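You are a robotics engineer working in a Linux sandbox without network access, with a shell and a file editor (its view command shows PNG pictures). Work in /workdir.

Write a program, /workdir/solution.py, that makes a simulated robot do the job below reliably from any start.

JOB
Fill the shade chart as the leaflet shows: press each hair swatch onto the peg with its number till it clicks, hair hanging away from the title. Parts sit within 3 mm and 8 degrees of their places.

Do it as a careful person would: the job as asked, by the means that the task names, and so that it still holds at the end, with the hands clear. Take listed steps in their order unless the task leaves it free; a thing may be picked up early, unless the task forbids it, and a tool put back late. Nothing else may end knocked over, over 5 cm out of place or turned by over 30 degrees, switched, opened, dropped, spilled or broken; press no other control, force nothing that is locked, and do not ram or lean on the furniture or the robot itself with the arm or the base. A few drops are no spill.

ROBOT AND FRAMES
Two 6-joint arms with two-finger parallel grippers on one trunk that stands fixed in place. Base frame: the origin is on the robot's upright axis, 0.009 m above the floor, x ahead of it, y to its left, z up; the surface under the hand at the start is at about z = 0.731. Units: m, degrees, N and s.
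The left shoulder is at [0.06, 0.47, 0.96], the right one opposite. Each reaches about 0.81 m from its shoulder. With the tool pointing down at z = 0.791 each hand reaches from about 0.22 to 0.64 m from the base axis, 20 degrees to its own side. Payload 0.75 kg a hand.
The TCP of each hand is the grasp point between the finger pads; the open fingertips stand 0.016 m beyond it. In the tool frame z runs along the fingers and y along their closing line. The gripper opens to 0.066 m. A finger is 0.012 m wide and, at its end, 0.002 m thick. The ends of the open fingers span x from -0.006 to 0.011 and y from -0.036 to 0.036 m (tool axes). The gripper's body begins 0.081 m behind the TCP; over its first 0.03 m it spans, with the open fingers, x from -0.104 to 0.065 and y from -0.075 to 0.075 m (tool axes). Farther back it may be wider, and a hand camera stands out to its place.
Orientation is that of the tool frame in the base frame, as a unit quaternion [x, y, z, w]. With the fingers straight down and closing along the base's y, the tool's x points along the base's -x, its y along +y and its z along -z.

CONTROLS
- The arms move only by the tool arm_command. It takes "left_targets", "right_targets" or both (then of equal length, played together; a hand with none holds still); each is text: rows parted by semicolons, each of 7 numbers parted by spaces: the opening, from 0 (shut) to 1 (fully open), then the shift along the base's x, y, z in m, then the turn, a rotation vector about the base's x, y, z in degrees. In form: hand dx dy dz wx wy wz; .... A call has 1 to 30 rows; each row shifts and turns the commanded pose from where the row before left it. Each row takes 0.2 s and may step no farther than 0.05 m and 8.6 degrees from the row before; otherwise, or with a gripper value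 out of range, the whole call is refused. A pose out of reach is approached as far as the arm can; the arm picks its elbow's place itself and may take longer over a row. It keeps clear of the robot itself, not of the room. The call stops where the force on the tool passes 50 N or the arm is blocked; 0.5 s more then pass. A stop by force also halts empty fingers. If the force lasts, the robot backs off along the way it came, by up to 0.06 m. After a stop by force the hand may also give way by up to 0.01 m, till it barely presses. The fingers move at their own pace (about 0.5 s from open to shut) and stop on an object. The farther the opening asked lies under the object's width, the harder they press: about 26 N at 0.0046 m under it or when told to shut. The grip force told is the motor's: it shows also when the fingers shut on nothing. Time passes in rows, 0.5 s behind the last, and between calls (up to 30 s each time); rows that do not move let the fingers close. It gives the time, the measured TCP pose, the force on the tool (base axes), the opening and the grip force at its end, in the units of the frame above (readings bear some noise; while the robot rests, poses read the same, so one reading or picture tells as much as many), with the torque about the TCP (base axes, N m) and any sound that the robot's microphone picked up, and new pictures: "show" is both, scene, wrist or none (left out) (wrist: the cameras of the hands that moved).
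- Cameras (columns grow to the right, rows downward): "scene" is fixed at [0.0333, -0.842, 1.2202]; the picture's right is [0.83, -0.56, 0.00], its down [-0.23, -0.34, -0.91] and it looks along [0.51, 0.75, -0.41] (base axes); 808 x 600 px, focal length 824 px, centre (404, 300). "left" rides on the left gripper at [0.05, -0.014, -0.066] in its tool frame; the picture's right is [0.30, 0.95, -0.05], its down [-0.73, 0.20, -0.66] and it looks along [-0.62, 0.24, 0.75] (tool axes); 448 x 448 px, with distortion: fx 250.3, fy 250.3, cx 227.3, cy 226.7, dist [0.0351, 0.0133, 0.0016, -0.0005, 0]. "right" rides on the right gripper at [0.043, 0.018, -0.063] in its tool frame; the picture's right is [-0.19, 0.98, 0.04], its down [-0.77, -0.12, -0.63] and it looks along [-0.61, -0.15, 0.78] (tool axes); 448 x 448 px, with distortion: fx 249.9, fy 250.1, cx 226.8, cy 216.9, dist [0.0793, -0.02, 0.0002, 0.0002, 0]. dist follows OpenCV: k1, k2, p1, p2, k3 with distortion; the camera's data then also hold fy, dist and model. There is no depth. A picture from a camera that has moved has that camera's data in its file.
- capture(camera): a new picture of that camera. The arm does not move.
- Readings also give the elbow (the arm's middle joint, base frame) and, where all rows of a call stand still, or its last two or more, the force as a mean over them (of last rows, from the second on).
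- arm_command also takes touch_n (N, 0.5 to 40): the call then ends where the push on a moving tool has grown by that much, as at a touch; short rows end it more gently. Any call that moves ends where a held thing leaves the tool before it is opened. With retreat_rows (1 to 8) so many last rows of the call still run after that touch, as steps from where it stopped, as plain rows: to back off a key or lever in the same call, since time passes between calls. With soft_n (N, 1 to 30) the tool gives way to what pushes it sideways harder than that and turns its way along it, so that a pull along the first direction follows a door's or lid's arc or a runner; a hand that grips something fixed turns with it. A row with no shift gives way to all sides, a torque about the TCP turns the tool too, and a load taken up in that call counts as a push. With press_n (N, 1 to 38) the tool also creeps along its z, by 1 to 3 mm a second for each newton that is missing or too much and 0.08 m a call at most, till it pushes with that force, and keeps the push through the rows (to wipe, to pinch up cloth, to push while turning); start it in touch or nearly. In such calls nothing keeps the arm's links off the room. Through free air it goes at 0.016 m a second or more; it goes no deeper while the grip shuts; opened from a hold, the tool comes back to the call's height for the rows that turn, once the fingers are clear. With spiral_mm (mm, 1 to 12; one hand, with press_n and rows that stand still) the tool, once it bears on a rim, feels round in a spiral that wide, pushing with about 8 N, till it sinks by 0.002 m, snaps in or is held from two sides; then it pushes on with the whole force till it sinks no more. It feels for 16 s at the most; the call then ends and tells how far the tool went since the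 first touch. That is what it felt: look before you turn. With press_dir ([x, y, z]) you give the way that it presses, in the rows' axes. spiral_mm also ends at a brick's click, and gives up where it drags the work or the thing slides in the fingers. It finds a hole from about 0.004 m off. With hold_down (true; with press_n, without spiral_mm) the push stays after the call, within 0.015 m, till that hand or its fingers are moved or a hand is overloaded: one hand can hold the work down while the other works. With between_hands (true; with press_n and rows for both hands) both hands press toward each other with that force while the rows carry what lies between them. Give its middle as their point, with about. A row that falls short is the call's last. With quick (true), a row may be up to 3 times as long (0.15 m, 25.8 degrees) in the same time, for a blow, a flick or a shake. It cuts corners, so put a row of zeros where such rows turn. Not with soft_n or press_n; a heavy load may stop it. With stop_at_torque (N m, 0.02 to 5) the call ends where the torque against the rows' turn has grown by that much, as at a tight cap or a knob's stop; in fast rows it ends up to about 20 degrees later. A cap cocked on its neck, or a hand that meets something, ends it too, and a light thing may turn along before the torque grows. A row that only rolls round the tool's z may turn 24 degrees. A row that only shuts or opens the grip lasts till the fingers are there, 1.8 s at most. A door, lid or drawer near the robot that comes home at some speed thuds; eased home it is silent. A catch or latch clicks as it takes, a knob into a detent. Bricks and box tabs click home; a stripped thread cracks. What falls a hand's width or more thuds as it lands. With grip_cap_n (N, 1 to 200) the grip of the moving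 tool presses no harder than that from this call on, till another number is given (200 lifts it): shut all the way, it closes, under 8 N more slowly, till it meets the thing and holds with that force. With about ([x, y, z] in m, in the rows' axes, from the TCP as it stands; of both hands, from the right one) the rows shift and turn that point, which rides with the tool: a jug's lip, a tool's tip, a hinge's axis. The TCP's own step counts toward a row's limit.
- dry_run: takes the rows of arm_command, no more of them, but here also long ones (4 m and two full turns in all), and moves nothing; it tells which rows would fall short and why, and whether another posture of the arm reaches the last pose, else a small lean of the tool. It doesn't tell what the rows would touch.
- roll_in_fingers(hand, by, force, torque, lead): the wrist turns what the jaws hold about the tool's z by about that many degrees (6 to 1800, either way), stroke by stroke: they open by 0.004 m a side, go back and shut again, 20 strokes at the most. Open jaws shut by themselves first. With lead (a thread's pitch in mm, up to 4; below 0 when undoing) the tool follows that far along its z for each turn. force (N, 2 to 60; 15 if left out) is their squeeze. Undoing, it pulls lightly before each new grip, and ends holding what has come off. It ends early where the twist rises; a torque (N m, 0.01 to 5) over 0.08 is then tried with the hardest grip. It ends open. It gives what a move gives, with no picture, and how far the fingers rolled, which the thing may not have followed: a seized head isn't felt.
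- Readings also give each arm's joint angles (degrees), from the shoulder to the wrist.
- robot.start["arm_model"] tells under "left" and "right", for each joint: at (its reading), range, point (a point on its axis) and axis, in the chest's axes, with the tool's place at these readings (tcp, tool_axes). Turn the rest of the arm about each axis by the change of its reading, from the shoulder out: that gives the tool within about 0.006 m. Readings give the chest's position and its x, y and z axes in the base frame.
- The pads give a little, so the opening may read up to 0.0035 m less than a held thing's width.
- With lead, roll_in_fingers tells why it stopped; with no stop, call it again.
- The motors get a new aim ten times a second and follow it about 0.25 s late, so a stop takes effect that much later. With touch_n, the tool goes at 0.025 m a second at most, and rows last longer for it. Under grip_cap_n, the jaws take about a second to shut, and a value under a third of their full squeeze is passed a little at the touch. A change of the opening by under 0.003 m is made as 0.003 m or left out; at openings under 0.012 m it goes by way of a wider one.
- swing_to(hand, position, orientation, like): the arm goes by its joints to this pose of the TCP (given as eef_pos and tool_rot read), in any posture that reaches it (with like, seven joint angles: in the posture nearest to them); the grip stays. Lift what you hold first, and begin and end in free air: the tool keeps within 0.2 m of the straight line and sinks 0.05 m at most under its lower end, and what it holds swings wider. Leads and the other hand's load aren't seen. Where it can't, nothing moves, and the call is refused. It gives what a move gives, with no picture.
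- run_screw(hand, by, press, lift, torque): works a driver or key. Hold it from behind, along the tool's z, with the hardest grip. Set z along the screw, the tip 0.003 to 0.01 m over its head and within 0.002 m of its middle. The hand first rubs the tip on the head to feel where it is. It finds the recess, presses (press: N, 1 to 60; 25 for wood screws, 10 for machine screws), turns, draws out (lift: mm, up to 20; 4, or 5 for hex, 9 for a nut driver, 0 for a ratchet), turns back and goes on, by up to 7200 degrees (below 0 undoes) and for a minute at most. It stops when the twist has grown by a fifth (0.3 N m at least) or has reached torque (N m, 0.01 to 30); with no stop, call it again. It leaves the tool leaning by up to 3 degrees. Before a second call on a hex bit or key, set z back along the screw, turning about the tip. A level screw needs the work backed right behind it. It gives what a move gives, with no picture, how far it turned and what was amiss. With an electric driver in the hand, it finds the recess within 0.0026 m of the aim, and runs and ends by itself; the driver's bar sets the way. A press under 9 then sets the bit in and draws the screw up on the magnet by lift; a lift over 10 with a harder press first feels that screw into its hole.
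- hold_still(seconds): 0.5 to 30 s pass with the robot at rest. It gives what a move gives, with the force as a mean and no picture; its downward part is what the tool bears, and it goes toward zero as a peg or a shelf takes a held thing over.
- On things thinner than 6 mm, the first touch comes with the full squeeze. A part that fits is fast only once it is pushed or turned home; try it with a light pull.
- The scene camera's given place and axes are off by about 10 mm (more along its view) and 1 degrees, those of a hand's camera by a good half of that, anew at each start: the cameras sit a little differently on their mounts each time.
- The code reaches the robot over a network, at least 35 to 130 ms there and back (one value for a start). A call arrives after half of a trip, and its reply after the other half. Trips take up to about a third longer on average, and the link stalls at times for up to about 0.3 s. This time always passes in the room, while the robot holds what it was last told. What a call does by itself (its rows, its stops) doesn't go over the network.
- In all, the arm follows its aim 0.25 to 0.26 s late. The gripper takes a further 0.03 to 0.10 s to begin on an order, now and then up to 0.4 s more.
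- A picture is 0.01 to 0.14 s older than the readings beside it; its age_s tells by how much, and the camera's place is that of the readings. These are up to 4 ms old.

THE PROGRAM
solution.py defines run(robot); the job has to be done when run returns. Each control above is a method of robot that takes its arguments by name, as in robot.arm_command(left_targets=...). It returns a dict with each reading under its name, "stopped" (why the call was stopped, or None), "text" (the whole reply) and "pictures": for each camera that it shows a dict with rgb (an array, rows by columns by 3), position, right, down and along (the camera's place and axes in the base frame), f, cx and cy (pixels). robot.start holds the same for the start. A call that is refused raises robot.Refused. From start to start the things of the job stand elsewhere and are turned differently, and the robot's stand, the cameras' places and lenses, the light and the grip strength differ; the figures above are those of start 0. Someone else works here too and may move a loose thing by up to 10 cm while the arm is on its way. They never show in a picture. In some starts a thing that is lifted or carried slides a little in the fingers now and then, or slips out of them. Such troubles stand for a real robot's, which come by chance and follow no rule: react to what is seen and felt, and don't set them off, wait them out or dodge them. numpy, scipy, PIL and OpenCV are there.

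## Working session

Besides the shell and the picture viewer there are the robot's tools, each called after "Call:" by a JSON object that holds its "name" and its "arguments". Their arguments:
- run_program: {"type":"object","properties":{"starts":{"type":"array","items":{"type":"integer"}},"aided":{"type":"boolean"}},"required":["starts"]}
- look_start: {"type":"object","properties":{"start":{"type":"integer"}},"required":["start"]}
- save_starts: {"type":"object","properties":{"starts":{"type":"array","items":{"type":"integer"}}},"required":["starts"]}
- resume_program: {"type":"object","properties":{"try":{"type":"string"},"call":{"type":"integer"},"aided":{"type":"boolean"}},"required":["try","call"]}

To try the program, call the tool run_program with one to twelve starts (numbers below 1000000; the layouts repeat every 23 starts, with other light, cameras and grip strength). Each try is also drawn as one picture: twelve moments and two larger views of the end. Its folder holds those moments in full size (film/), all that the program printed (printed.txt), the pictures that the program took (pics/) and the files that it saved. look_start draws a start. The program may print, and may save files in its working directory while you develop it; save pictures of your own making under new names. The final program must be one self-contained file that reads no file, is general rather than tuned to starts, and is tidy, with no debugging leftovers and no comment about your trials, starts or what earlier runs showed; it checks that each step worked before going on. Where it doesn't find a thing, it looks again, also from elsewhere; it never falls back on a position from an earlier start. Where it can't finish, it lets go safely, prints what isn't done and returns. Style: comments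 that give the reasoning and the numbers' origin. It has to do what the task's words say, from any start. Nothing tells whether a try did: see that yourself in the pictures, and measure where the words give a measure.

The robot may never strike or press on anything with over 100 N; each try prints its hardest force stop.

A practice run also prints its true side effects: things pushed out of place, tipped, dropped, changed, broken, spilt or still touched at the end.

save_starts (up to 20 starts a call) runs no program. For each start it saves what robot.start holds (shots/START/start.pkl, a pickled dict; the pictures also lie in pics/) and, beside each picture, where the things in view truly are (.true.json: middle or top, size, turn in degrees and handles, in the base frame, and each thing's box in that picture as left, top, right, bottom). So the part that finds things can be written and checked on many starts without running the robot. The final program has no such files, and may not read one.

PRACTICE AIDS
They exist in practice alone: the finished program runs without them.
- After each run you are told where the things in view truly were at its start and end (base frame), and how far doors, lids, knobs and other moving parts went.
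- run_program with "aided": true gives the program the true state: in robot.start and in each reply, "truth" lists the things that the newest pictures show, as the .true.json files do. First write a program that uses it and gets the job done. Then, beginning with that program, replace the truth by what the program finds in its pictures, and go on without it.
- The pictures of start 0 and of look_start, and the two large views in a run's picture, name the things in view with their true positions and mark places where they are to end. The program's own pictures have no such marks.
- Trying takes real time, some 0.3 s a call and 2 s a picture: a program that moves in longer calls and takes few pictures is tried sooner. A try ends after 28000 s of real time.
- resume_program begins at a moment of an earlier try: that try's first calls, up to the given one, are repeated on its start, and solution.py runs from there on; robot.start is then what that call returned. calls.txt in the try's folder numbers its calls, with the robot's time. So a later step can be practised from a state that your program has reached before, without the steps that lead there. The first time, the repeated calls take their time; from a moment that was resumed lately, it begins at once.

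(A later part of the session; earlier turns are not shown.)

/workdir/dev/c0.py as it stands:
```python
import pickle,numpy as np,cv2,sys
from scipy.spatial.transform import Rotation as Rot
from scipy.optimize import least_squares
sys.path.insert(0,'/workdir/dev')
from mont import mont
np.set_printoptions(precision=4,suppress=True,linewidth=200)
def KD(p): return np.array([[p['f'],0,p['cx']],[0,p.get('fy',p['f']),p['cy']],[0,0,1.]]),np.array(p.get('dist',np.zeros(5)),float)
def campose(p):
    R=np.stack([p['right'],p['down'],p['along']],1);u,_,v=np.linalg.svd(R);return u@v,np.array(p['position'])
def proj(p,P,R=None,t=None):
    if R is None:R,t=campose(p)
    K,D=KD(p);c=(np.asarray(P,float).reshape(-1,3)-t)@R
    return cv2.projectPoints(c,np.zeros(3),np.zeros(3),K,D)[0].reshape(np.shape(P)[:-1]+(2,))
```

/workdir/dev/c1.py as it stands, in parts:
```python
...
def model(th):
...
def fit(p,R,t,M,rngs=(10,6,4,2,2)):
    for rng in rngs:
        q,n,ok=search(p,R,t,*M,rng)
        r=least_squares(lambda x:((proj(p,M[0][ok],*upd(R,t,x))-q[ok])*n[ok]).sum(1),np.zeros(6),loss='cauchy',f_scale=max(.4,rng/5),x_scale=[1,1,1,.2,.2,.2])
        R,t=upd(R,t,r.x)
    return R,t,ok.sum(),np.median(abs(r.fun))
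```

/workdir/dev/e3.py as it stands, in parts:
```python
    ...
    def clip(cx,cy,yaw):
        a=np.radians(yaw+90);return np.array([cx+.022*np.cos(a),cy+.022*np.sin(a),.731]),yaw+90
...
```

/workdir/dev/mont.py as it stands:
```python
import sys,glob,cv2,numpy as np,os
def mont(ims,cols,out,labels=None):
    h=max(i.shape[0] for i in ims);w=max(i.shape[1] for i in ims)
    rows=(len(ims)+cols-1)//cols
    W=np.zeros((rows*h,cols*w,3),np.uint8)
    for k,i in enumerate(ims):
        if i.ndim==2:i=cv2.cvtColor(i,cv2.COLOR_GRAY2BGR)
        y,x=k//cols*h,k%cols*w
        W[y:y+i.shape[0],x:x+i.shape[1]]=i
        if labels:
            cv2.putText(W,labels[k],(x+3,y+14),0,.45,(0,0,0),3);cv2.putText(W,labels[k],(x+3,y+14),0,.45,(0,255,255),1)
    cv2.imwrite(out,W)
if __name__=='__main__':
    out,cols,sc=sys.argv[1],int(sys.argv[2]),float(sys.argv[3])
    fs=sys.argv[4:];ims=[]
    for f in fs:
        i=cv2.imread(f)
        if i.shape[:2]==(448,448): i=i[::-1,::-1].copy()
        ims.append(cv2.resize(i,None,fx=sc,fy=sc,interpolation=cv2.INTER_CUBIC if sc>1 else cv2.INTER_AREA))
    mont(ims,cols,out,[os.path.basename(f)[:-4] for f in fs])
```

View /workdir/v/m.png

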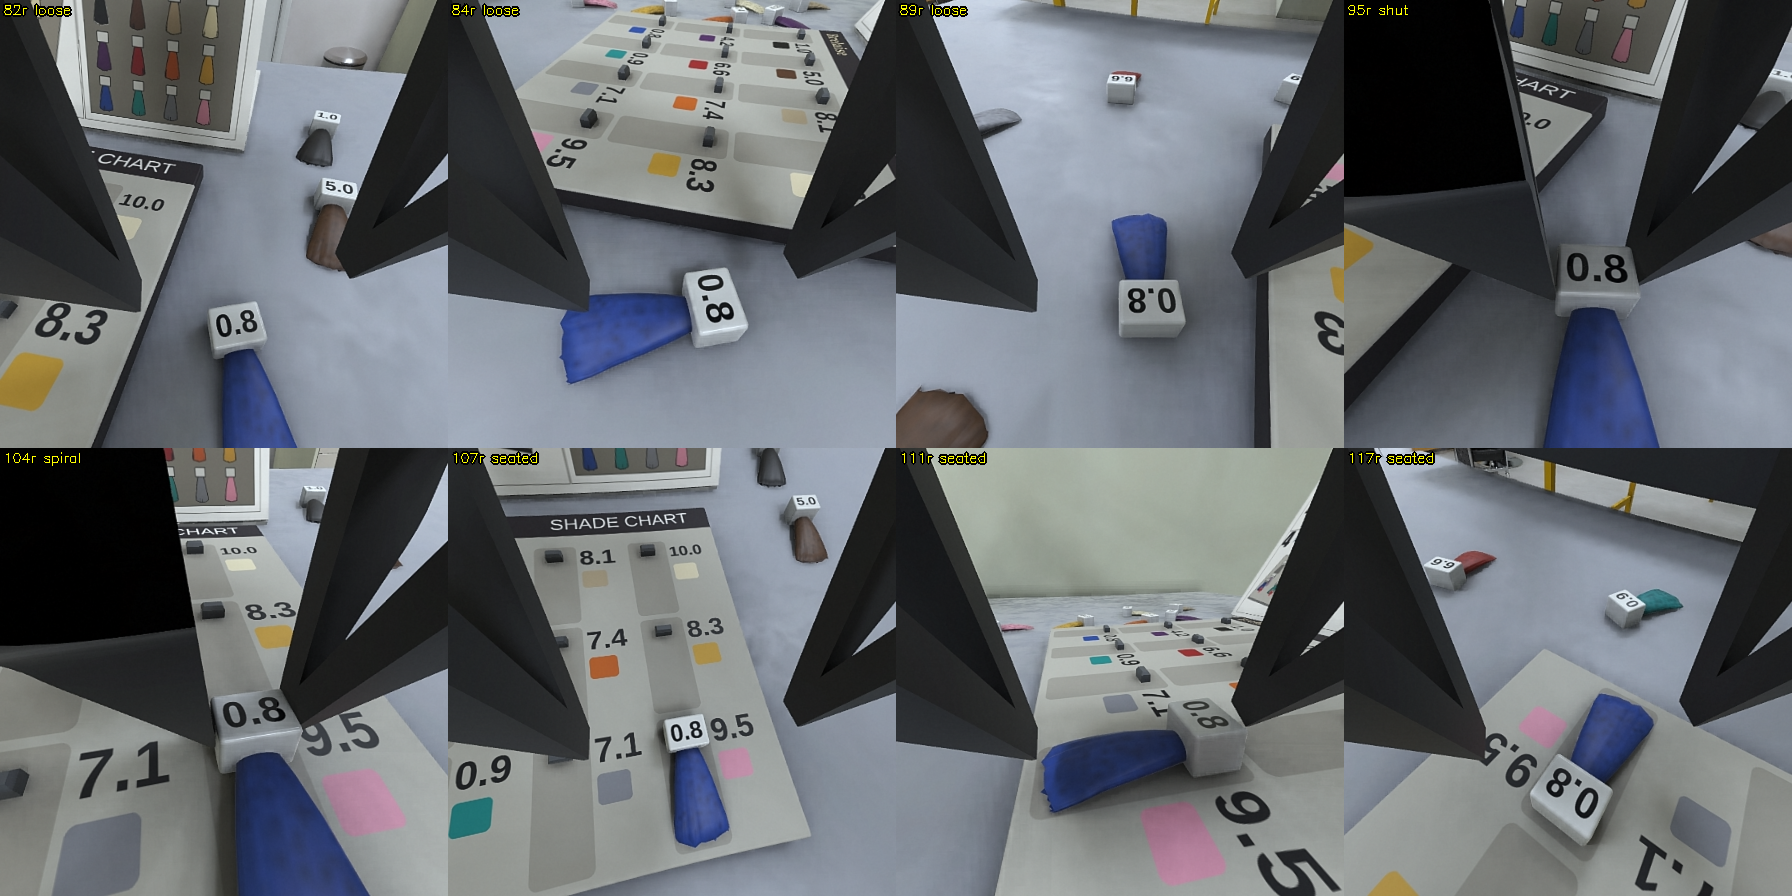

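```bash
cd /workdir && cat > /tmp/a.py <<'E'
import sys,json;sys.path.insert(0,'/workdir/dev')
from c0 import *
for s in range(12):
    T={}
    for c in ('scene','left','right'):
        for t in json.load(open(f'/workdir/shots/{s}/pics/000_{c}.true.json'))['things']: T[t['name']]=t
    c=T['shade chart'];l=T.get('chart leaflet')
    if l:
        a=np.radians(c['yaw']+90);d=np.array(l['centre'][:2])-c['centre'][:2];k=c['size'][0]/.32
        print(s,list(T)[2:],l['centre'],'rel',np.array([[np.cos(a),np.sin(a)],[-np.sin(a),np.cos(a)]])@d,l['yaw']-c['yaw'],l['size'],round(k,3),l['yaw'])
def back(s,u,z):
    p=pickle.load(open(f'/workdir/shots/{s}/start.pkl','rb'))['pictures']['scene'];R,t=campose(p)
    d=R@[(u[0]-p['cx'])/p['f'],(u[1]-p['cy'])/p['f'],1];return t+d*(z-t[2])/d[2]
print(back(1,(160,590),.739),back(1,(5,390),.739),back(0,(245,590),.731),back(2,(205,590),.732),back(4,(245,590),.732),back(5,(208,590),.738),back(6,(200,590),.732),back(7,(175,590),.74))
print('leaflet foot',back(0,(397,271),.731),back(0,(590,378),.731),back(0,(688,337),.731),back(4,(541,305),.732),back(4,(728,458),.732))
E
python3 /tmp/a.py
cat > dev/s1.py <<'E'
import sys;sys.path.insert(0,'/workdir/dev')
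from c1 import *
L=pickle.load(open('/workdir/runs/004_start0/log.pkl','rb'))
th,_=pickle.load(open('/workdir/dev/V0.pkl','rb'));M=model(th)
s=.951;O=np.array([.531,-.084,.746]);V=[]
for i in range(107,119):
    p=L[i][1]['pictures']['right'];R0,t0=campose(p)
    Rt=Rot.from_quat(L[i][1]['right_tool_rot']).as_matrix()
    R=Rot.from_rotvec([.3,-.6,0],degrees=True).as_matrix()@Rot.from_rotvec(-3.1*Rt[:,2],degrees=True).as_matrix()@R0
    r=fit(p,R,(t0+[0,0,-.007]-O)/s,M,(20,14,10,6,4,2,2));print(i,r[2:],(r[1]*s+O-t0)*1000,Rot.from_matrix(r[0]@R0.T).as_rotvec(degrees=True))
    V.append((p,r[0],r[1],i))
pickle.dump(V,open('/workdir/dev/V1.pkl','wb'))
E
python3 dev/s1.py
```

```text
1 ['chart leaflet'] [0.806, 0.083, 0.871] rel [0.2696 0.0293] 0.0 [0.418, 0.192, 0.264] 1.072 -89.0
[ 0.1998 -0.2153  0.739 ] [0.1699 0.2073 0.739 ] [ 0.2124 -0.3469  0.731 ] [ 0.1785 -0.3122  0.732 ] [ 0.1798 -0.3479  0.732 ] [ 0.163  -0.2863  0.738 ] [ 0.1739 -0.2674  0.732 ] [ 0.1813 -0.2774  0.74  ]
leaflet foot [0.6894 0.1487 0.731 ] [ 0.6947 -0.258   0.731 ] [ 0.8793 -0.253   0.731 ] [0.7189 0.1393 0.732 ] [ 0.6742 -0.3229  0.732 ]
107 (np.int64(293), np.float64(0.06992003777050729)) [-1.3243 -0.0398 -8.4344] [ 0.8554 -0.789   2.882 ]
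108 (np.int64(212), np.float64(0.06426391543451128)) [ 1.2763  0.2333 -4.9555] [-0.5458 -0.1284  3.5553]
109 (np.int64(416), np.float64(0.0578081198398199)) [ 0.694   1.8722 -7.8875] [-0.1792 -1.0968  3.2628]
110 (np.int64(456), np.float64(0.06707524777469896)) [-0.6401  3.1198 -7.1839] [-0.1986 -1.4517  3.3026]
111 (np.int64(345), np.float64(0.07968504784580355)) [-0.7451  3.3349 -5.2001] [-1.2802 -2.8249  2.1695]
112 (np.int64(271), np.float64(0.06102110126408525)) [-2.0919  3.7163 -6.539 ] [-0.0096 -1.7171  3.2843]
113 (np.int64(439), np.float64(0.046365037420326674)) [-0.7647  1.0417 -8.6558] [ 0.2274 -0.3503  3.3549]
114 (np.int64(108), np.float64(0.08959482802530006)) [-1.2754 -1.5592 -6.4162] [ 0.4766 -0.4672  3.2672]
115 (np.int64(84), np.float64(0.08222513455454772)) [-2.6803 -2.4939 -5.432 ] [0.8053 0.4477 3.2784]
116 (np.int64(92), np.float64(0.10952805989398347)) [-3.9729 -0.3848 -5.5596] [ 1.0134 -1.0527  3.288 ]
117 (np.int64(92), np.float64(0.08987940967894728)) [-4.3425  0.2998 -5.7233] [ 0.9873 -1.1608  3.2693]
118 (np.int64(92), np.float64(0.09508674708859646)) [-4.1803 -0.0999 -5.5588] [ 0.9751 -1.1892  3.2614]
```

```bash
cd /workdir && cat > dev/s2.py <<'E'
import sys;sys.path.insert(0,'/workdir/dev')
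from c1 import *
V=pickle.load(open('/workdir/dev/V1.pkl','rb'))
names='x0 y0 yaw a b h r w0 w1 w2 t0 t1 t2 z0 z1 z2 len'.split()
th=np.array([-.069,-.0997,0,.010,.012,.017,.001,.007,.012,.0155,.004,.004,.002,.010,.008,.003,.056])
def unit(v): return v/np.linalg.norm(v,axis=-1,keepdims=True)
def sm(th,cam,keep=None):
    x0,y0,yaw,a,b,h,r,w0,w1,w2,t0,t1,t2,z0,z1,z2,ln=th
    Rz=Rot.from_euler('z',yaw).as_matrix();O=np.array([x0,y0,0]);e=(cam-O)@Rz
    P=[];T=[];vis=[];half=np.array([a,b,h/2]);c=np.array([0,0,h/2]);I=np.eye(3)
    for ax in range(3):
        i,j=(ax+1)%3,(ax+2)%3
        for si in (1,-1):
            for sj in (1,-1):
                fi=si*(e-c)[i]>half[i];fj=sj*(e-c)[j]>half[j]
                for s in np.linspace(-.7,.7,7):
                    C=c+I[i]*si*(half[i]-r)+I[j]*sj*(half[j]-r)+I[ax]*s*half[ax]
                    n=unit(np.cross(I[ax],e-C));n*=np.sign(n@(I[i]*si+I[j]*sj))
                    P.append(C+r*n);T.append(I[ax]);vis.append(fi!=fj and not(C[0]<-a*.8 and C[2]<h*.8 and e[0]<0 and (ax==1 or C[1]*e[1]<0)))
    t=np.linspace(.1,.88,14)
    q=lambda v0,v1,v2:v0*(1-t)*(1-2*t)+4*v1*t*(1-t)+v2*t*(2*t-1)
    C=np.stack([-.010-t*.046,0*t,q(z0,z1,z2)],1);ab=np.stack([0*t,q(w0,w1,w2),q(t0,t1,t2)],1)
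    for sg in (1,-1):
        S=C
        for it in range(3):
            Tn=unit(np.gradient(S,axis=0));n=sg*np.cross(Tn,e-S);S=C+ab*unit(ab*n)
        P+=list(S);T+=list(Tn)
        for p in S:
            d=e-p;t1_=(c-half-.001-p)/d;t2_=(c+half+.001-p)/d
            vis.append(not max(np.minimum(t1_,t2_).max(),0)<np.maximum(t1_,t2_).min())
    for y in np.linspace(-.009,.009,7): P.append([-ln,y,z2]);T.append(I[1]);vis.append(True)
    return np.array(P)@Rz.T+O,np.array(T)@Rz.T,np.array(vis)
def srch(p,R,t,M,rng):
    P,T,vis=M;img=p['rgb'].astype(np.float32)
    u=proj(p,P,R,t);tt=unit(proj(p,P+T*1e-4,R,t)-u);n=np.stack([-tt[:,1],tt[:,0]],1)
    s=np.arange(-rng-1,rng+1.01,.5);prof=0
    for o in (-2,-1,0,1,2):
        m=(u[:,None]+n[:,None]*s[None,:,None]+tt[:,None]*o).astype(np.float32);prof=prof+cv2.remap(img,m[...,0],m[...,1],cv2.INTER_LINEAR)/5
    d=np.linalg.norm(prof[:,4:]-prof[:,:-4]+prof[:,3:-1]-prof[:,1:-3],axis=2)
    pk=(d[:,1:-1]>=d[:,2:])&(d[:,1:-1]>=d[:,:-2])
    k=np.argmax(pk*d[:,1:-1]/(d[:,1:-1]+40)*np.exp(-(s[3:-3]/rng)**2),1)+1;i=np.arange(len(k));a,b,c=d[i,k-1],d[i,k],d[i,k+1]
    off=s[2:-2][k]+.5*np.clip((a-c)/(2*(a-2*b+c)-1e-9),-1,1)
    return u+n*off[:,None],n,(b>15)&vis&pk[i,k-1]&(u>3).all(1)&(u<444).all(1)
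for rng in (10,7,5,3,3,2):
    S=[srch(p,R,t,sm(th,t),rng) for p,R,t,_ in V]
    r=least_squares(lambda x:np.concatenate([((proj(p,sm(th+x,t)[0][ok],R,t)-q[ok])*n[ok]).sum(1) for (p,R,t,_),(q,n,ok) in zip(V,S)]),0*th,loss='cauchy',f_scale=rng/5,x_scale='jac',max_nfev=6)
    th=th+r.x;print(dict(zip(names,(th*1000).round(2).tolist())),np.median(abs(r.fun)))
ims=[]
for p,R,t,i in V[:8]+V[10:]:
    P,T,vis=sm(th,t);u=proj(p,P[vis],R,t);c=(u.min(0)+u.max(0))/2;k=2
    im=cv2.warpAffine(p['rgb'][...,::-1],np.array([[k,0,180-k*c[0]],[0,k,180-k*c[1]]]),(360,360),flags=cv2.INTER_CUBIC)
    for v in (u-c)*k+180: cv2.circle(im,tuple(v.round().astype(int).tolist()),1,(0,0,255),-1)
    ims.append(im)
mont(ims,5,'/workdir/v/m.png')
E
python3 dev/s2.py
```

```text
{'x0': -69.23, 'y0': -99.61, 'yaw': -2.21, 'a': 9.2, 'b': 12.01, 'h': 16.85, 'r': 1.41, 'w0': 7.31, 'w1': 12.42, 'w2': 16.02, 't0': 1.97, 't1': -2.16, 't2': 9.97, 'z0': 8.6, 'z1': 4.25, 'z2': 2.54, 'len': 57.11} 0.3575388607104533
{'x0': -69.17, 'y0': -99.55, 'yaw': 0.86, 'a': 9.1, 'b': 12.08, 'h': 16.98, 'r': 1.47, 'w0': 7.47, 'w1': 12.51, 'w2': 16.18, 't0': -2.16, 't1': -4.07, 't2': 2.78, 'z0': 5.85, 'z1': 4.12, 'z2': 1.43, 'len': 57.67} 0.20137017280861533
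{'x0': -69.17, 'y0': -99.54, 'yaw': 1.12, 'a': 9.09, 'b': 12.08, 'h': 16.97, 'r': 1.44, 'w0': 7.54, 'w1': 12.49, 'w2': 16.25, 't0': -3.79, 't1': -4.05, 't2': 3.42, 'z0': 5.08, 'z1': 4.11, 'z2': 1.37, 'len': 57.67} 0.1766462392806513
{'x0': -69.17, 'y0': -99.54, 'yaw': 1.19, 'a': 9.09, 'b': 12.08, 'h': 16.98, 'r': 1.41, 'w0': 7.53, 'w1': 12.49, 'w2': 16.26, 't0': -3.66, 't1': -4.03, 't2': 3.2, 'z0': 5.17, 'z1': 4.11, 'z2': 1.38, 'len': 57.67} 0.16907805467626189
{'x0': -69.17, 'y0': -99.54, 'yaw': 1.19, 'a': 9.09, 'b': 12.08, 'h': 16.98, 'r': 1.41, 'w0': 7.53, 'w1': 12.49, 'w2': 16.26, 't0': -3.67, 't1': -4.02, 't2': 3.19, 'z0': 5.18, 'z1': 4.11, 'z2': 1.38, 'len': 57.67} 0.16739998951034257
{'x0': -69.17, 'y0': -99.54, 'yaw': 1.36, 'a': 9.08, 'b': 12.08, 'h': 16.98, 'r': 1.39, 'w0': 7.51, 'w1': 12.48, 'w2': 16.24, 't0': -3.65, 't1': -3.98, 't2': 2.9, 'z0': 5.23, 'z1': 4.13, 'z2': 1.36, 'len': 57.65} 0.16458536142838953
```

View /workdir/v/m.png

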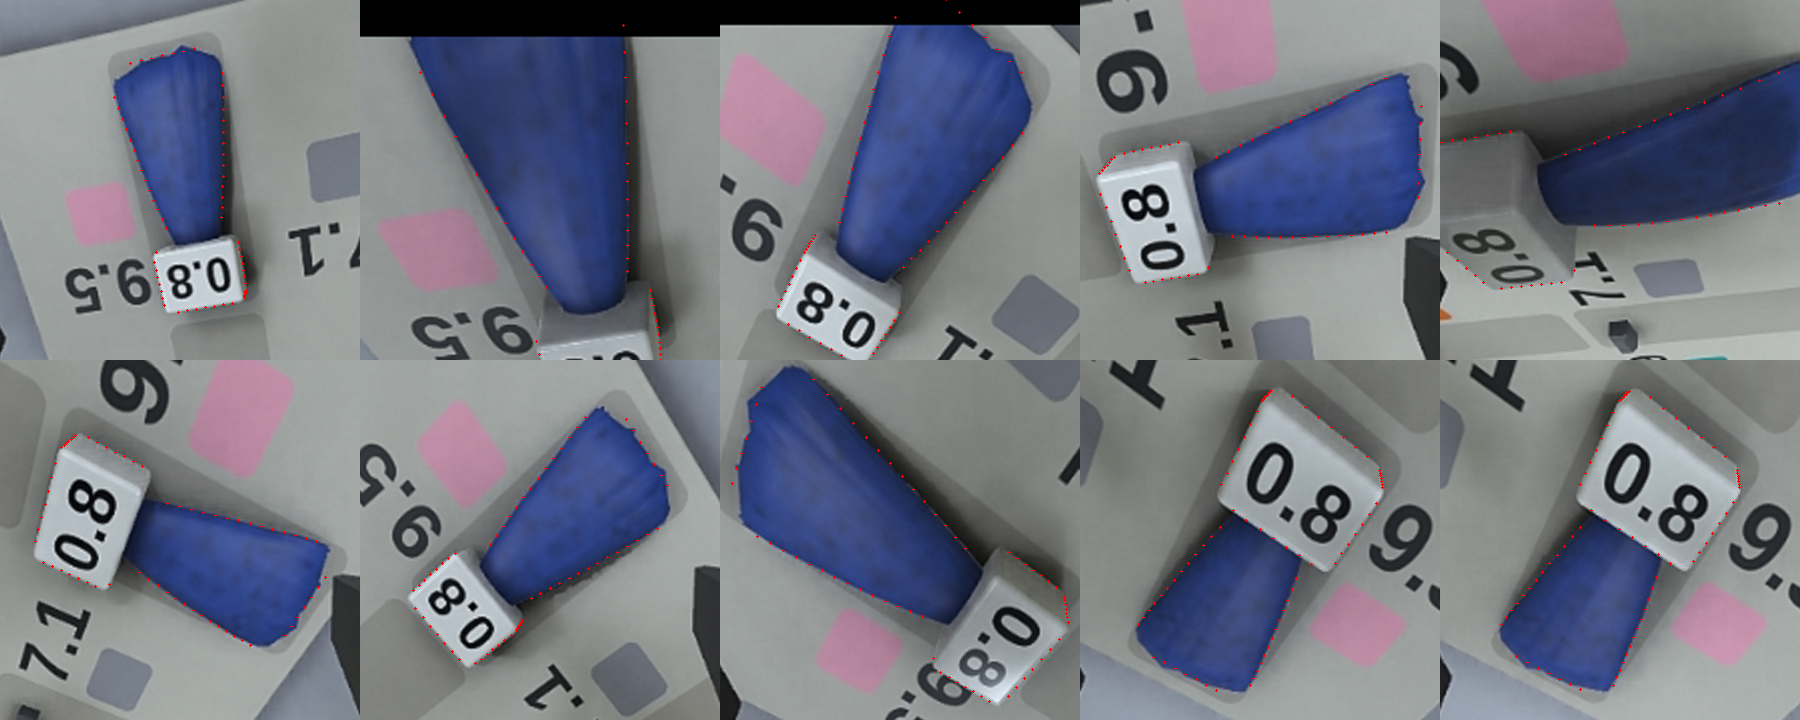

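```bash
cd /workdir && mkdir -p src && cat > src/p0_head.py <<'E'
"""Fill the shade chart: press the twelve hair swatches onto their numbered pegs."""

import itertools
from collections import namedtuple

import cv2
import numpy as np
from scipy.optimize import least_squares, linear_sum_assignment
from scipy.spatial.transform import Rotation

DEG = np.pi / 180
X, Y, Z = np.eye(3)


class Setback(Exception):
    """A step did not work out; the caller looks again and tries anew."""


# ---------------------------------------------------------------------------
# Geometry. Poses are 4 x 4 matrices; most helpers also take stacks of them.
# ---------------------------------------------------------------------------

def shift(x=0.0, y=0.0, z=0.0):
    offset = np.stack(np.broadcast_arrays(x, y, z), -1)
    pose = np.tile(np.eye(4), offset.shape[:-1] + (1, 1))
    pose[..., :3, 3] = offset
    return pose


def turn(axis, angle):
    i, j = {"x": (1, 2), "y": (2, 0), "z": (0, 1)}[axis]
    pose = np.tile(np.eye(4), np.shape(angle) + (1, 1))
    pose[..., i, i] = pose[..., j, j] = np.cos(angle)
    pose[..., j, i] = np.sin(angle)
    pose[..., i, j] = -np.sin(angle)
    return pose


def level(x, y, z, yaw):
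    """The pose of a thing that lies flat."""
    return shift(x, y, z) @ turn("z", yaw)


def inverse(pose):
    return np.linalg.inv(pose)


def place_of(pose):
    return pose[..., :3, 3]


def yaw_of(pose):
    return np.arctan2(pose[..., 1, 0], pose[..., 0, 0])


def tilt_of(pose):
    return np.arccos(np.clip(pose[..., 2, 2], -1, 1))


def carry(pose, points):
    """Points (n x 3) given in the pose's frame, in the frame that the pose is given in."""
    return points @ np.swapaxes(pose[..., :3, :3], -1, -2) + pose[..., None, :3, 3]


def pose_from(vector):
    """A pose from a shift and a rotation vector; vector_from undoes it."""
    pose = shift(*vector[:3])
    pose[:3, :3] = Rotation.from_rotvec(vector[3:6]).as_matrix()
    return pose


def vector_from(pose):
    return np.r_[pose[:3, 3], Rotation.from_matrix(pose[:3, :3]).as_rotvec()]


def length(vectors):
    return np.linalg.norm(vectors, axis=-1)


def unit(vectors):
    return vectors / (length(vectors)[..., None] + 1e-12)


def wrap(angle):
    return (angle + np.pi) % (2 * np.pi) - np.pi


def apart(pose, other):
    """Distance of two poses as seen from above."""
    return length(pose[..., :2, 3] - other[..., :2, 3])


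def grid(*axes):
    """All combinations of the axes' values, one to a row."""
    return np.stack(np.meshgrid(*axes, indexing="ij"), -1).reshape(-1, len(axes)).astype(float)


E
cat > src/p1_arm.py <<'E'
# ---------------------------------------------------------------------------
# The arms
# ---------------------------------------------------------------------------

FULL_OPENING = 0.066
# Hand poses are those of the "tip", the middle between the fingers' ends. The robot's data put
# it 0.016 beyond the TCP, and the ends' span (x from -0.006 to 0.011) is off centre.
TIP = shift(0.004, 0, 0.016)
POINTING_DOWN = turn("y", np.pi)
# Joint ranges of arm_model in the angles of Arm.chain, less 2 to 5 degrees. Elbow and wrist
# also stay bent by some degrees, since they lose a direction of motion when straight.
JOINT_MIN = np.array([-120, -125, 14, -110, 18, -171]) * DEG
JOINT_MAX = np.array([120, -11, 150, 110, 118, 171]) * DEG
# Friction leaves each joint about this far behind its aim (read pose against commanded pose).
DEAD_BAND = np.array([0.12, 0.70, 0.42, 0.20, 0.30, 0.30]) * DEG


def stance(yaw=0.0, pitch=0.0, roll=0.0):
    """Fingers down and closing along y; pitch points them ahead, roll to the left."""
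    return turn("z", yaw) @ turn("y", -np.asarray(pitch)) @ turn("x", roll) @ POINTING_DOWN


class Arm:
    """One arm: its kinematics, the errors of its readings, and its moves."""

    def __init__(self, robot, side):
        self.robot, self.side = robot, side
        self.sign = 1 if side == "left" else -1
        model = robot.start["arm_model"][side]
        shoulder, elbow, wrist = np.array(model["point"])[[1, 3, 5]]
        self.shoulder = shoulder + robot.start["chest position"]
        self.links = length(np.diff([shoulder, elbow, wrist, model["tcp"]], axis=0))
        self.base_error = np.eye(4)
        self.joint_error = np.zeros(6)
        self.sag = np.zeros(3)
        self.tip_in_tool = TIP
        self.lead = np.zeros(6)     # how far each joint's aim is ahead of the joint
        self.opening = FULL_OPENING
        self.read(robot.start)
        self.camera = inverse(self.tcp @ TIP) @ told_pose(robot.start["pictures"][side])

    def read(self, reply):
        self.reply = reply
        self.tcp = shift(*reply[self.side + "_eef_pos"])
        self.tcp[:3, :3] = Rotation.from_quat(reply[self.side + "_tool_rot"]).as_matrix()
        self.joints = self.solve(self.tcp)
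        self.width = reply[self.side + "_grip_width"]

    def chain(self, joints):
        """The TCP of an ideal arm. At zero it points straight ahead."""
        q = np.moveaxis(joints, -1, 0)
        upper, fore, hand = self.links
        return (shift(*self.shoulder) @ turn("z", q[0]) @ turn("y", q[1]) @ shift(upper)
                @ turn("y", q[2]) @ shift(fore) @ turn("x", q[3]) @ turn("y", q[4])
                @ turn("x", q[5]) @ shift(hand) @ turn("y", np.pi / 2))

    def solve(self, tcp):
        """Undoes chain, elbow up. Out of reach the elbow comes out straight."""
        upper, fore, hand = self.links
        wrist = place_of(tcp) - hand * tcp[..., :3, 2] - self.shoulder
        reach = length(wrist)
        waist = np.arctan2(wrist[..., 1], wrist[..., 0])
        dip = -np.arcsin(wrist[..., 2] / reach)
        up = np.arccos(np.clip((upper**2 + reach**2 - fore**2) / (2 * upper * reach), -1, 1))
        down = np.arccos(np.clip((fore**2 + reach**2 - upper**2) / (2 * fore * reach), -1, 1))
        rest = turn("y", -dip - down) @ turn("z", -waist) @ tcp @ turn("y", -np.pi / 2)
        return np.stack([waist, dip - up, up + down,
                         np.arctan2(rest[..., 1, 0], -rest[..., 2, 0]),
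                         np.arccos(np.clip(rest[..., 0, 0], -1, 1)),
                         np.arctan2(rest[..., 0, 1], rest[..., 0, 2])], -1)

    def misreading(self, joints):
        """True less read joint angles: a fixed error, and bending by the weight's lever."""
        q = np.moveaxis(joints, -1, 0)
        fore = q[1] + q[2]
        hand = np.cos(fore) * np.cos(q[4]) - np.sin(fore) * np.cos(q[3]) * np.sin(q[4])
        elbow = np.cos(fore) + 0.25 * hand
        roll = np.cos(fore) * np.sin(q[3]) * np.sin(q[4])
        wrist = np.cos(fore) * np.cos(q[3]) * np.cos(q[4]) - np.sin(fore) * np.sin(q[4])
        bend = [0 * fore, self.sag[0] * (1.6 * np.cos(q[1]) + elbow), self.sag[1] * elbow,
                -self.sag[2] * roll, self.sag[2] * wrist, 0 * fore]
        return self.joint_error + np.stack(bend, -1)

    def tip_at(self, joints):
        return self.base_error @ self.chain(joints + self.misreading(joints)) @ self.tip_in_tool

    def joints_for(self, tip):
        true = self.solve(inverse(self.base_error) @ tip @ inverse(self.tip_in_tool))
        return true - self.misreading(true - self.misreading(true))

    @property
    def tip(self):
        return self.tip_at(self.joints)

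    def slack(self, tip):
        """The least angle that any joint has left at this pose; below zero out of reach."""
        joints = self.joints_for(tip)
        return np.minimum(joints - JOINT_MIN, JOINT_MAX - joints).min(-1)

    def path(self, start, goal, stride=0.03):
        """Tip poses from start to goal, one for each row.

        The wrist goes straight, so it stays in reach; pitch and roll change evenly, so a held
        swatch stays level; the yaw goes the way round that the last joint allows.
        """
        ends = []
        behind = self.links[2] + TIP[2, 3]
        for tip in (start, goal):
            yaw, nose, roll = Rotation.from_matrix((tip @ POINTING_DOWN)[:3, :3]).as_euler("ZYX")
            joints = self.joints_for(tip)
            wound = joints[0] - joints[5]
            wrist = place_of(tip @ shift(z=-behind))
            ends.append([*wrist, wound + wrap(yaw - wound), -nose, roll])
        change = np.diff(ends, axis=0)[0]
        travel = max(length(change[:3]), length(place_of(goal) - place_of(start)))
        rows = int(max(travel / stride, np.abs(change[3:]).sum() / (7 * DEG))) + 1
        steps = np.linspace(*ends, rows + 1)[1:].T
        return shift(*steps[:3]) @ stance(*steps[3:]) @ shift(z=behind)

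    def rows_along(self, tips):
        """Command rows that lead each joint by its dead band in the way it is going."""
        joints, rows = self.joints, []
        aim = self.chain(joints + self.lead)
        for wanted in self.joints_for(tips):
            self.lead = np.clip(self.lead + 2 * (wanted - joints), -DEAD_BAND, DEAD_BAND)
            joints, last, aim = wanted, aim, self.chain(wanted + self.lead)
            rotation = vector_from(aim @ inverse(last))[3:]
            rows.append([self.opening / FULL_OPENING, *(place_of(aim) - place_of(last)),
                         *rotation / DEG])
        self.wanted = joints
        return rows

    def rest(self, rows):
        return [[self.opening / FULL_OPENING] + [0] * 6] * rows

    def follow(self, tips, **options):
        return drive({self: tips}, **options)

    def move(self, goal, stride=0.03, **options):
        return self.follow(self.path(self.tip, goal, stride), **options)

    def settle(self, goal, within=0.001, tries=4):
        """Moves till the readings agree with the goal."""
        for _ in range(tries):
            self.move(goal, stride=0.008)
            if length(place_of(self.tip) - place_of(goal)) < within:
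                break

    def stay(self, rows=3, **options):
        text = row_text(self.rest(rows))
        self.read(self.robot.arm_command(**{self.side + "_targets": text}, **options))
        return self.reply

    def grip(self, opening):
        self.opening = opening
        return self.stay()

    def look(self):
        picture = self.robot.capture(camera=self.side)["pictures"][self.side]
        return View(picture, self)


def told_pose(picture):
    pose = shift(*picture["position"])
    axes = np.stack([picture["right"], picture["down"], picture["along"]], 1)
    pose[:3, :3] = Rotation.from_matrix(axes).as_matrix()
    return pose


def row_text(rows):
    return "; ".join(" ".join(f"{value:.5f}" for value in row) for row in rows)


def drive(paths, **options):
    """Runs one or both arms along their tip poses; two rows at rest let them catch up."""
    rows = {arm: arm.rows_along(tips) + arm.rest(2) for arm, tips in paths.items()}
    first = next(iter(rows))
    for at in range(0, len(rows[first]), 30):
        targets = {arm.side + "_targets": row_text(rows[arm][at:at + 30]) for arm in rows}
        reply = first.robot.arm_command(**targets, **options)
        for arm in rows:
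            arm.read(reply)
        if reply["stopped"]:
            for arm in rows:
                arm.lead = np.zeros(6)
            raise Setback(reply["stopped"])
    for arm in rows:
        arm.lead = np.clip(arm.lead + arm.wanted - arm.joints, -DEAD_BAND, DEAD_BAND)
    return reply


E
cat > dev/logger.py <<'E'


import pickle as _pickle
class _Logged:
    def __init__(self, robot):
        self._r=robot; self.start=robot.start; self.Refused=robot.Refused; self.log=[('start',{},self._slim(robot.start))]
    def _slim(self,d):
        d=dict(d)
        if d.get('pictures'):
            d['pictures']={c:dict(p,rgb=cv2.imencode('.png',p['rgb'])[1]) for c,p in d['pictures'].items()}
        return d
    def __getattr__(self,n):
        f=getattr(self._r,n)
        def g(**k):
            d=f(**k); self.log.append((n,k,self._slim(d))); return d
        return g
_run=run
_LOG=None
def run(robot):
    global _LOG
    _LOG=r=_Logged(robot)
    try: _run(r)
    finally: _pickle.dump(r.log,open('log.pkl','wb'))
E
cat > dev/e4.py <<'E'
def View(p,a): return p
def run(robot):
    np.set_printoptions(precision=2,suppress=True,linewidth=200)
    arms=[Arm(robot,s) for s in ('left','right')]
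    c=[t for t in robot.start['truth'] if t['name']=='shade chart'][0]
    C=level(*c['centre'][:2],.747,(c['yaw']+90)*DEG)
    def go(a,T):
        if a.slack(T)<0: print('skip',T[:3,3],a.joints_for(T)/DEG); return
        try: a.move(T)
        except Setback as e: print(e)
        robot.log[-1][1]['wanted']=a.wanted
        a.look()
    for a in arms: a.move(shift(.3,.38*a.sign,.92)@stance())
    for a in arms:
        s=a.sign
        for x,y,p in ((.24,.36,-10),(.42,.38,-10),(.54,.30,0),(.42,.20,-10),(.24,.20,-10),(.24,.04,-10)):
            go(a,shift(x,y*s,.87)@stance(0,p*DEG))
        for x,y,z,yaw,p in ((-.17,.07,.10,-10,0),(-.15,.10,.05,0,20),(-.10,.13,.06,-45,0),(0,.15,.06,-90,0),(0,.17,.06,-135,0),(.02,.16,.06,-55,30),(-.14,.22,.10,-60,10)):
            go(a,C@shift(x,y*s,z)@stance(yaw*s*DEG,p*DEG))
        a.move(shift(.3,.38*a.sign,.92)@stance())
E
cat src/p0_head.py src/p1_arm.py dev/e4.py dev/logger.py > solution.py; df -h /workdir | tail -1
```

```text
/dev/vda        252G  1.6G   80G   2% /
```

Call:
{"name": "run_program", "arguments": {"starts": [0], "aided": true}}

```text
start 0: the program ran to its end; ended at 68 s after 52 calls; force stops 0; side effects: none; picture: runs/005_start0/film.png
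truly, at the start (base frame, m): hair swatch middle [0.73, -0.325, 0.739], turned -100.0 degrees; hair swatch middle [0.631, -0.328, 0.739], turned -94.0 degrees; hair swatch middle [0.654, 0.241, 0.739], turned 123.0 degrees; hair swatch middle [0.557, 0.213, 0.739], turned 71.0 degrees; hair swatch middle [0.611, 0.136, 0.739], turned 58.0 degrees; hair swatch middle [0.355, -0.357, 0.739], turned -75.0 degrees; hair swatch middle [0.526, 0.117, 0.739], turned -72.0 degrees; hair swatch middle [0.431, 0.134, 0.739], turned -65.0 degrees; hair swatch middle [0.53, -0.284, 0.739], turned -68.0 degrees; hair swatch middle [0.31, -0.207, 0.739], turned -114.0 degrees; hair swatch middle [0.465, -0.429, 0.739], turned -101.0 degrees; hair swatch middle [0.344, 0.141, 0.739], turned 117.0 degrees; shade chart middle [0.532, -0.084, 0.742], turned -90.0 degrees
truly, at the end (base frame, m): hair swatch middle [0.73, -0.325, 0.739], turned -100.0 degrees; hair swatch middle [0.631, -0.328, 0.739], turned -94.0 degrees; hair swatch middle [0.654, 0.241, 0.739], turned 123.0 degrees; hair swatch middle [0.557, 0.213, 0.739], turned 71.0 degrees; hair swatch middle [0.611, 0.136, 0.739], turned 58.0 degrees; hair swatch middle [0.355, -0.357, 0.739], turned -75.0 degrees; hair swatch middle [0.526, 0.117, 0.739], turned -72.0 degrees; hair swatch middle [0.431, 0.134, 0.739], turned -65.0 degrees; hair swatch middle [0.53, -0.284, 0.739], turned -68.0 degrees; hair swatch middle [0.31, -0.207, 0.739], turned -114.0 degrees; hair swatch middle [0.465, -0.429, 0.739], turned -101.0 degrees; hair swatch middle [0.344, 0.141, 0.739], turned 117.0 degrees; shade chart middle [0.532, -0.084, 0.742], turned -90.0 degrees
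skip [0.53 0.07 0.81] [-40.85  -5.74   0.    -0.    95.74  49.15]
skip [0.53 0.09 0.81] [-39.51  -5.89   0.    -0.    95.89  95.49]
```

```bash
cd /workdir && sed -i 's/(0,.15,.06,-90,0),(0,.17,.06,-135,0)/(-.06,.17,.06,-90,0),(-.02,.21,.06,-125,0)/' dev/e4.py && cat src/p0_head.py src/p1_arm.py dev/e4.py dev/logger.py > solution.py && python3 dev/mont.py v/m.png 6 0.6 $(ls runs/005_start0/pics/*left.png | sed -n 2,7p) $(ls runs/005_start0/pics/*right.png | sed -n 2,13p)
```

```text
(no output)
```

View /workdir/v/m.png

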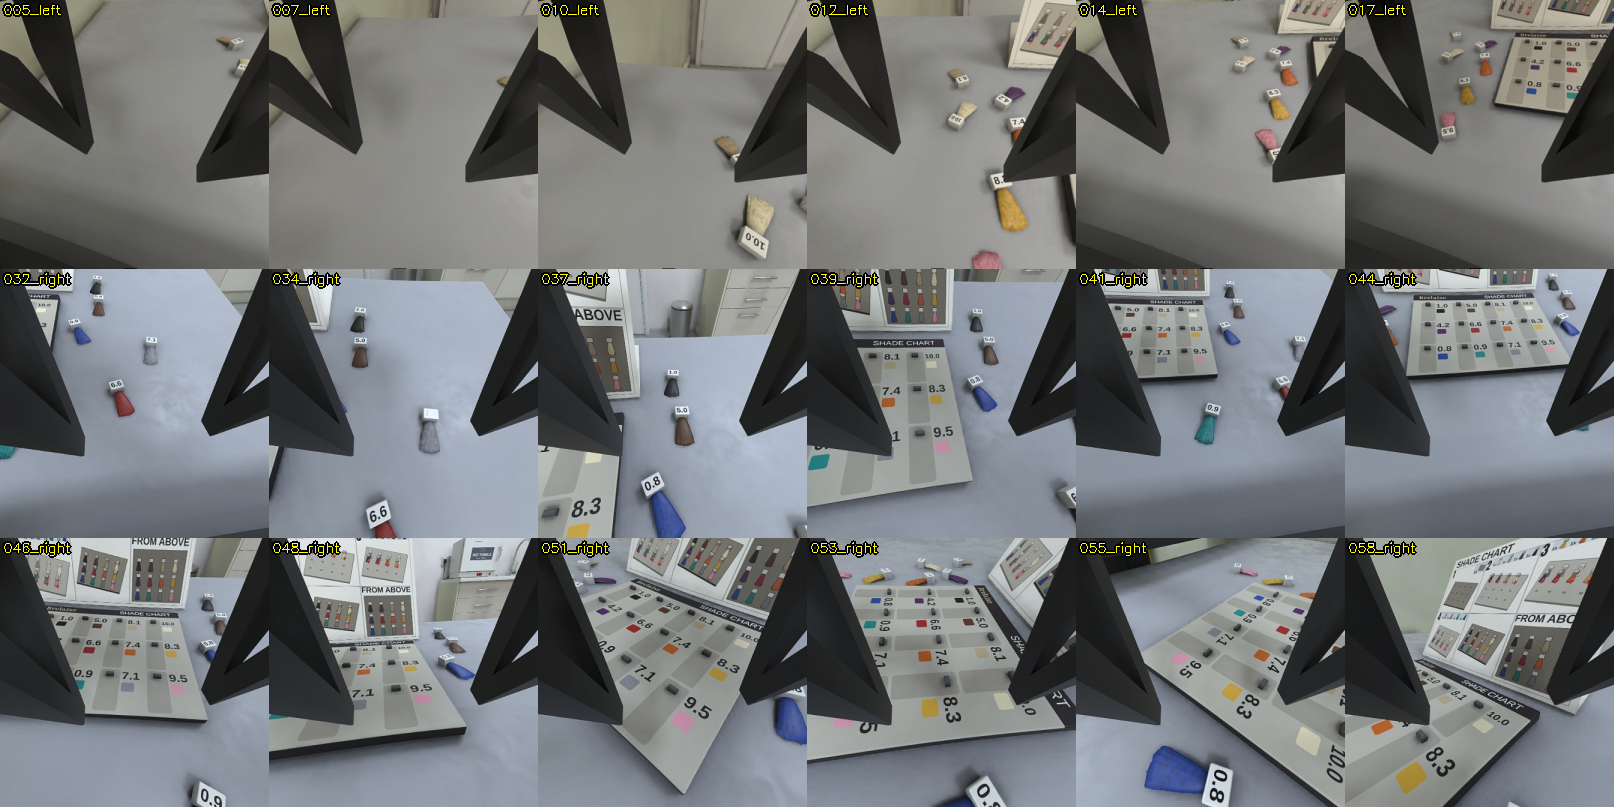

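```bash
cd /workdir && sed -i 's/((.24,.36,-10),(.42,.38,-10),(.54,.30,0),(.42,.20,-10),(.24,.20,-10),(.24,.04,-10))/((.29,.35,-10),(.46,.37,-10),(.55,.24,0),(.42,.18,-10),(.29,.19,-10),(.30,.03,-5))/; s/stance(0,p\*DEG))/stance(-6*s*DEG,p*DEG))/' dev/e4.py && cat src/p0_head.py src/p1_arm.py dev/e4.py dev/logger.py > solution.py
```

```text
(no output)
```

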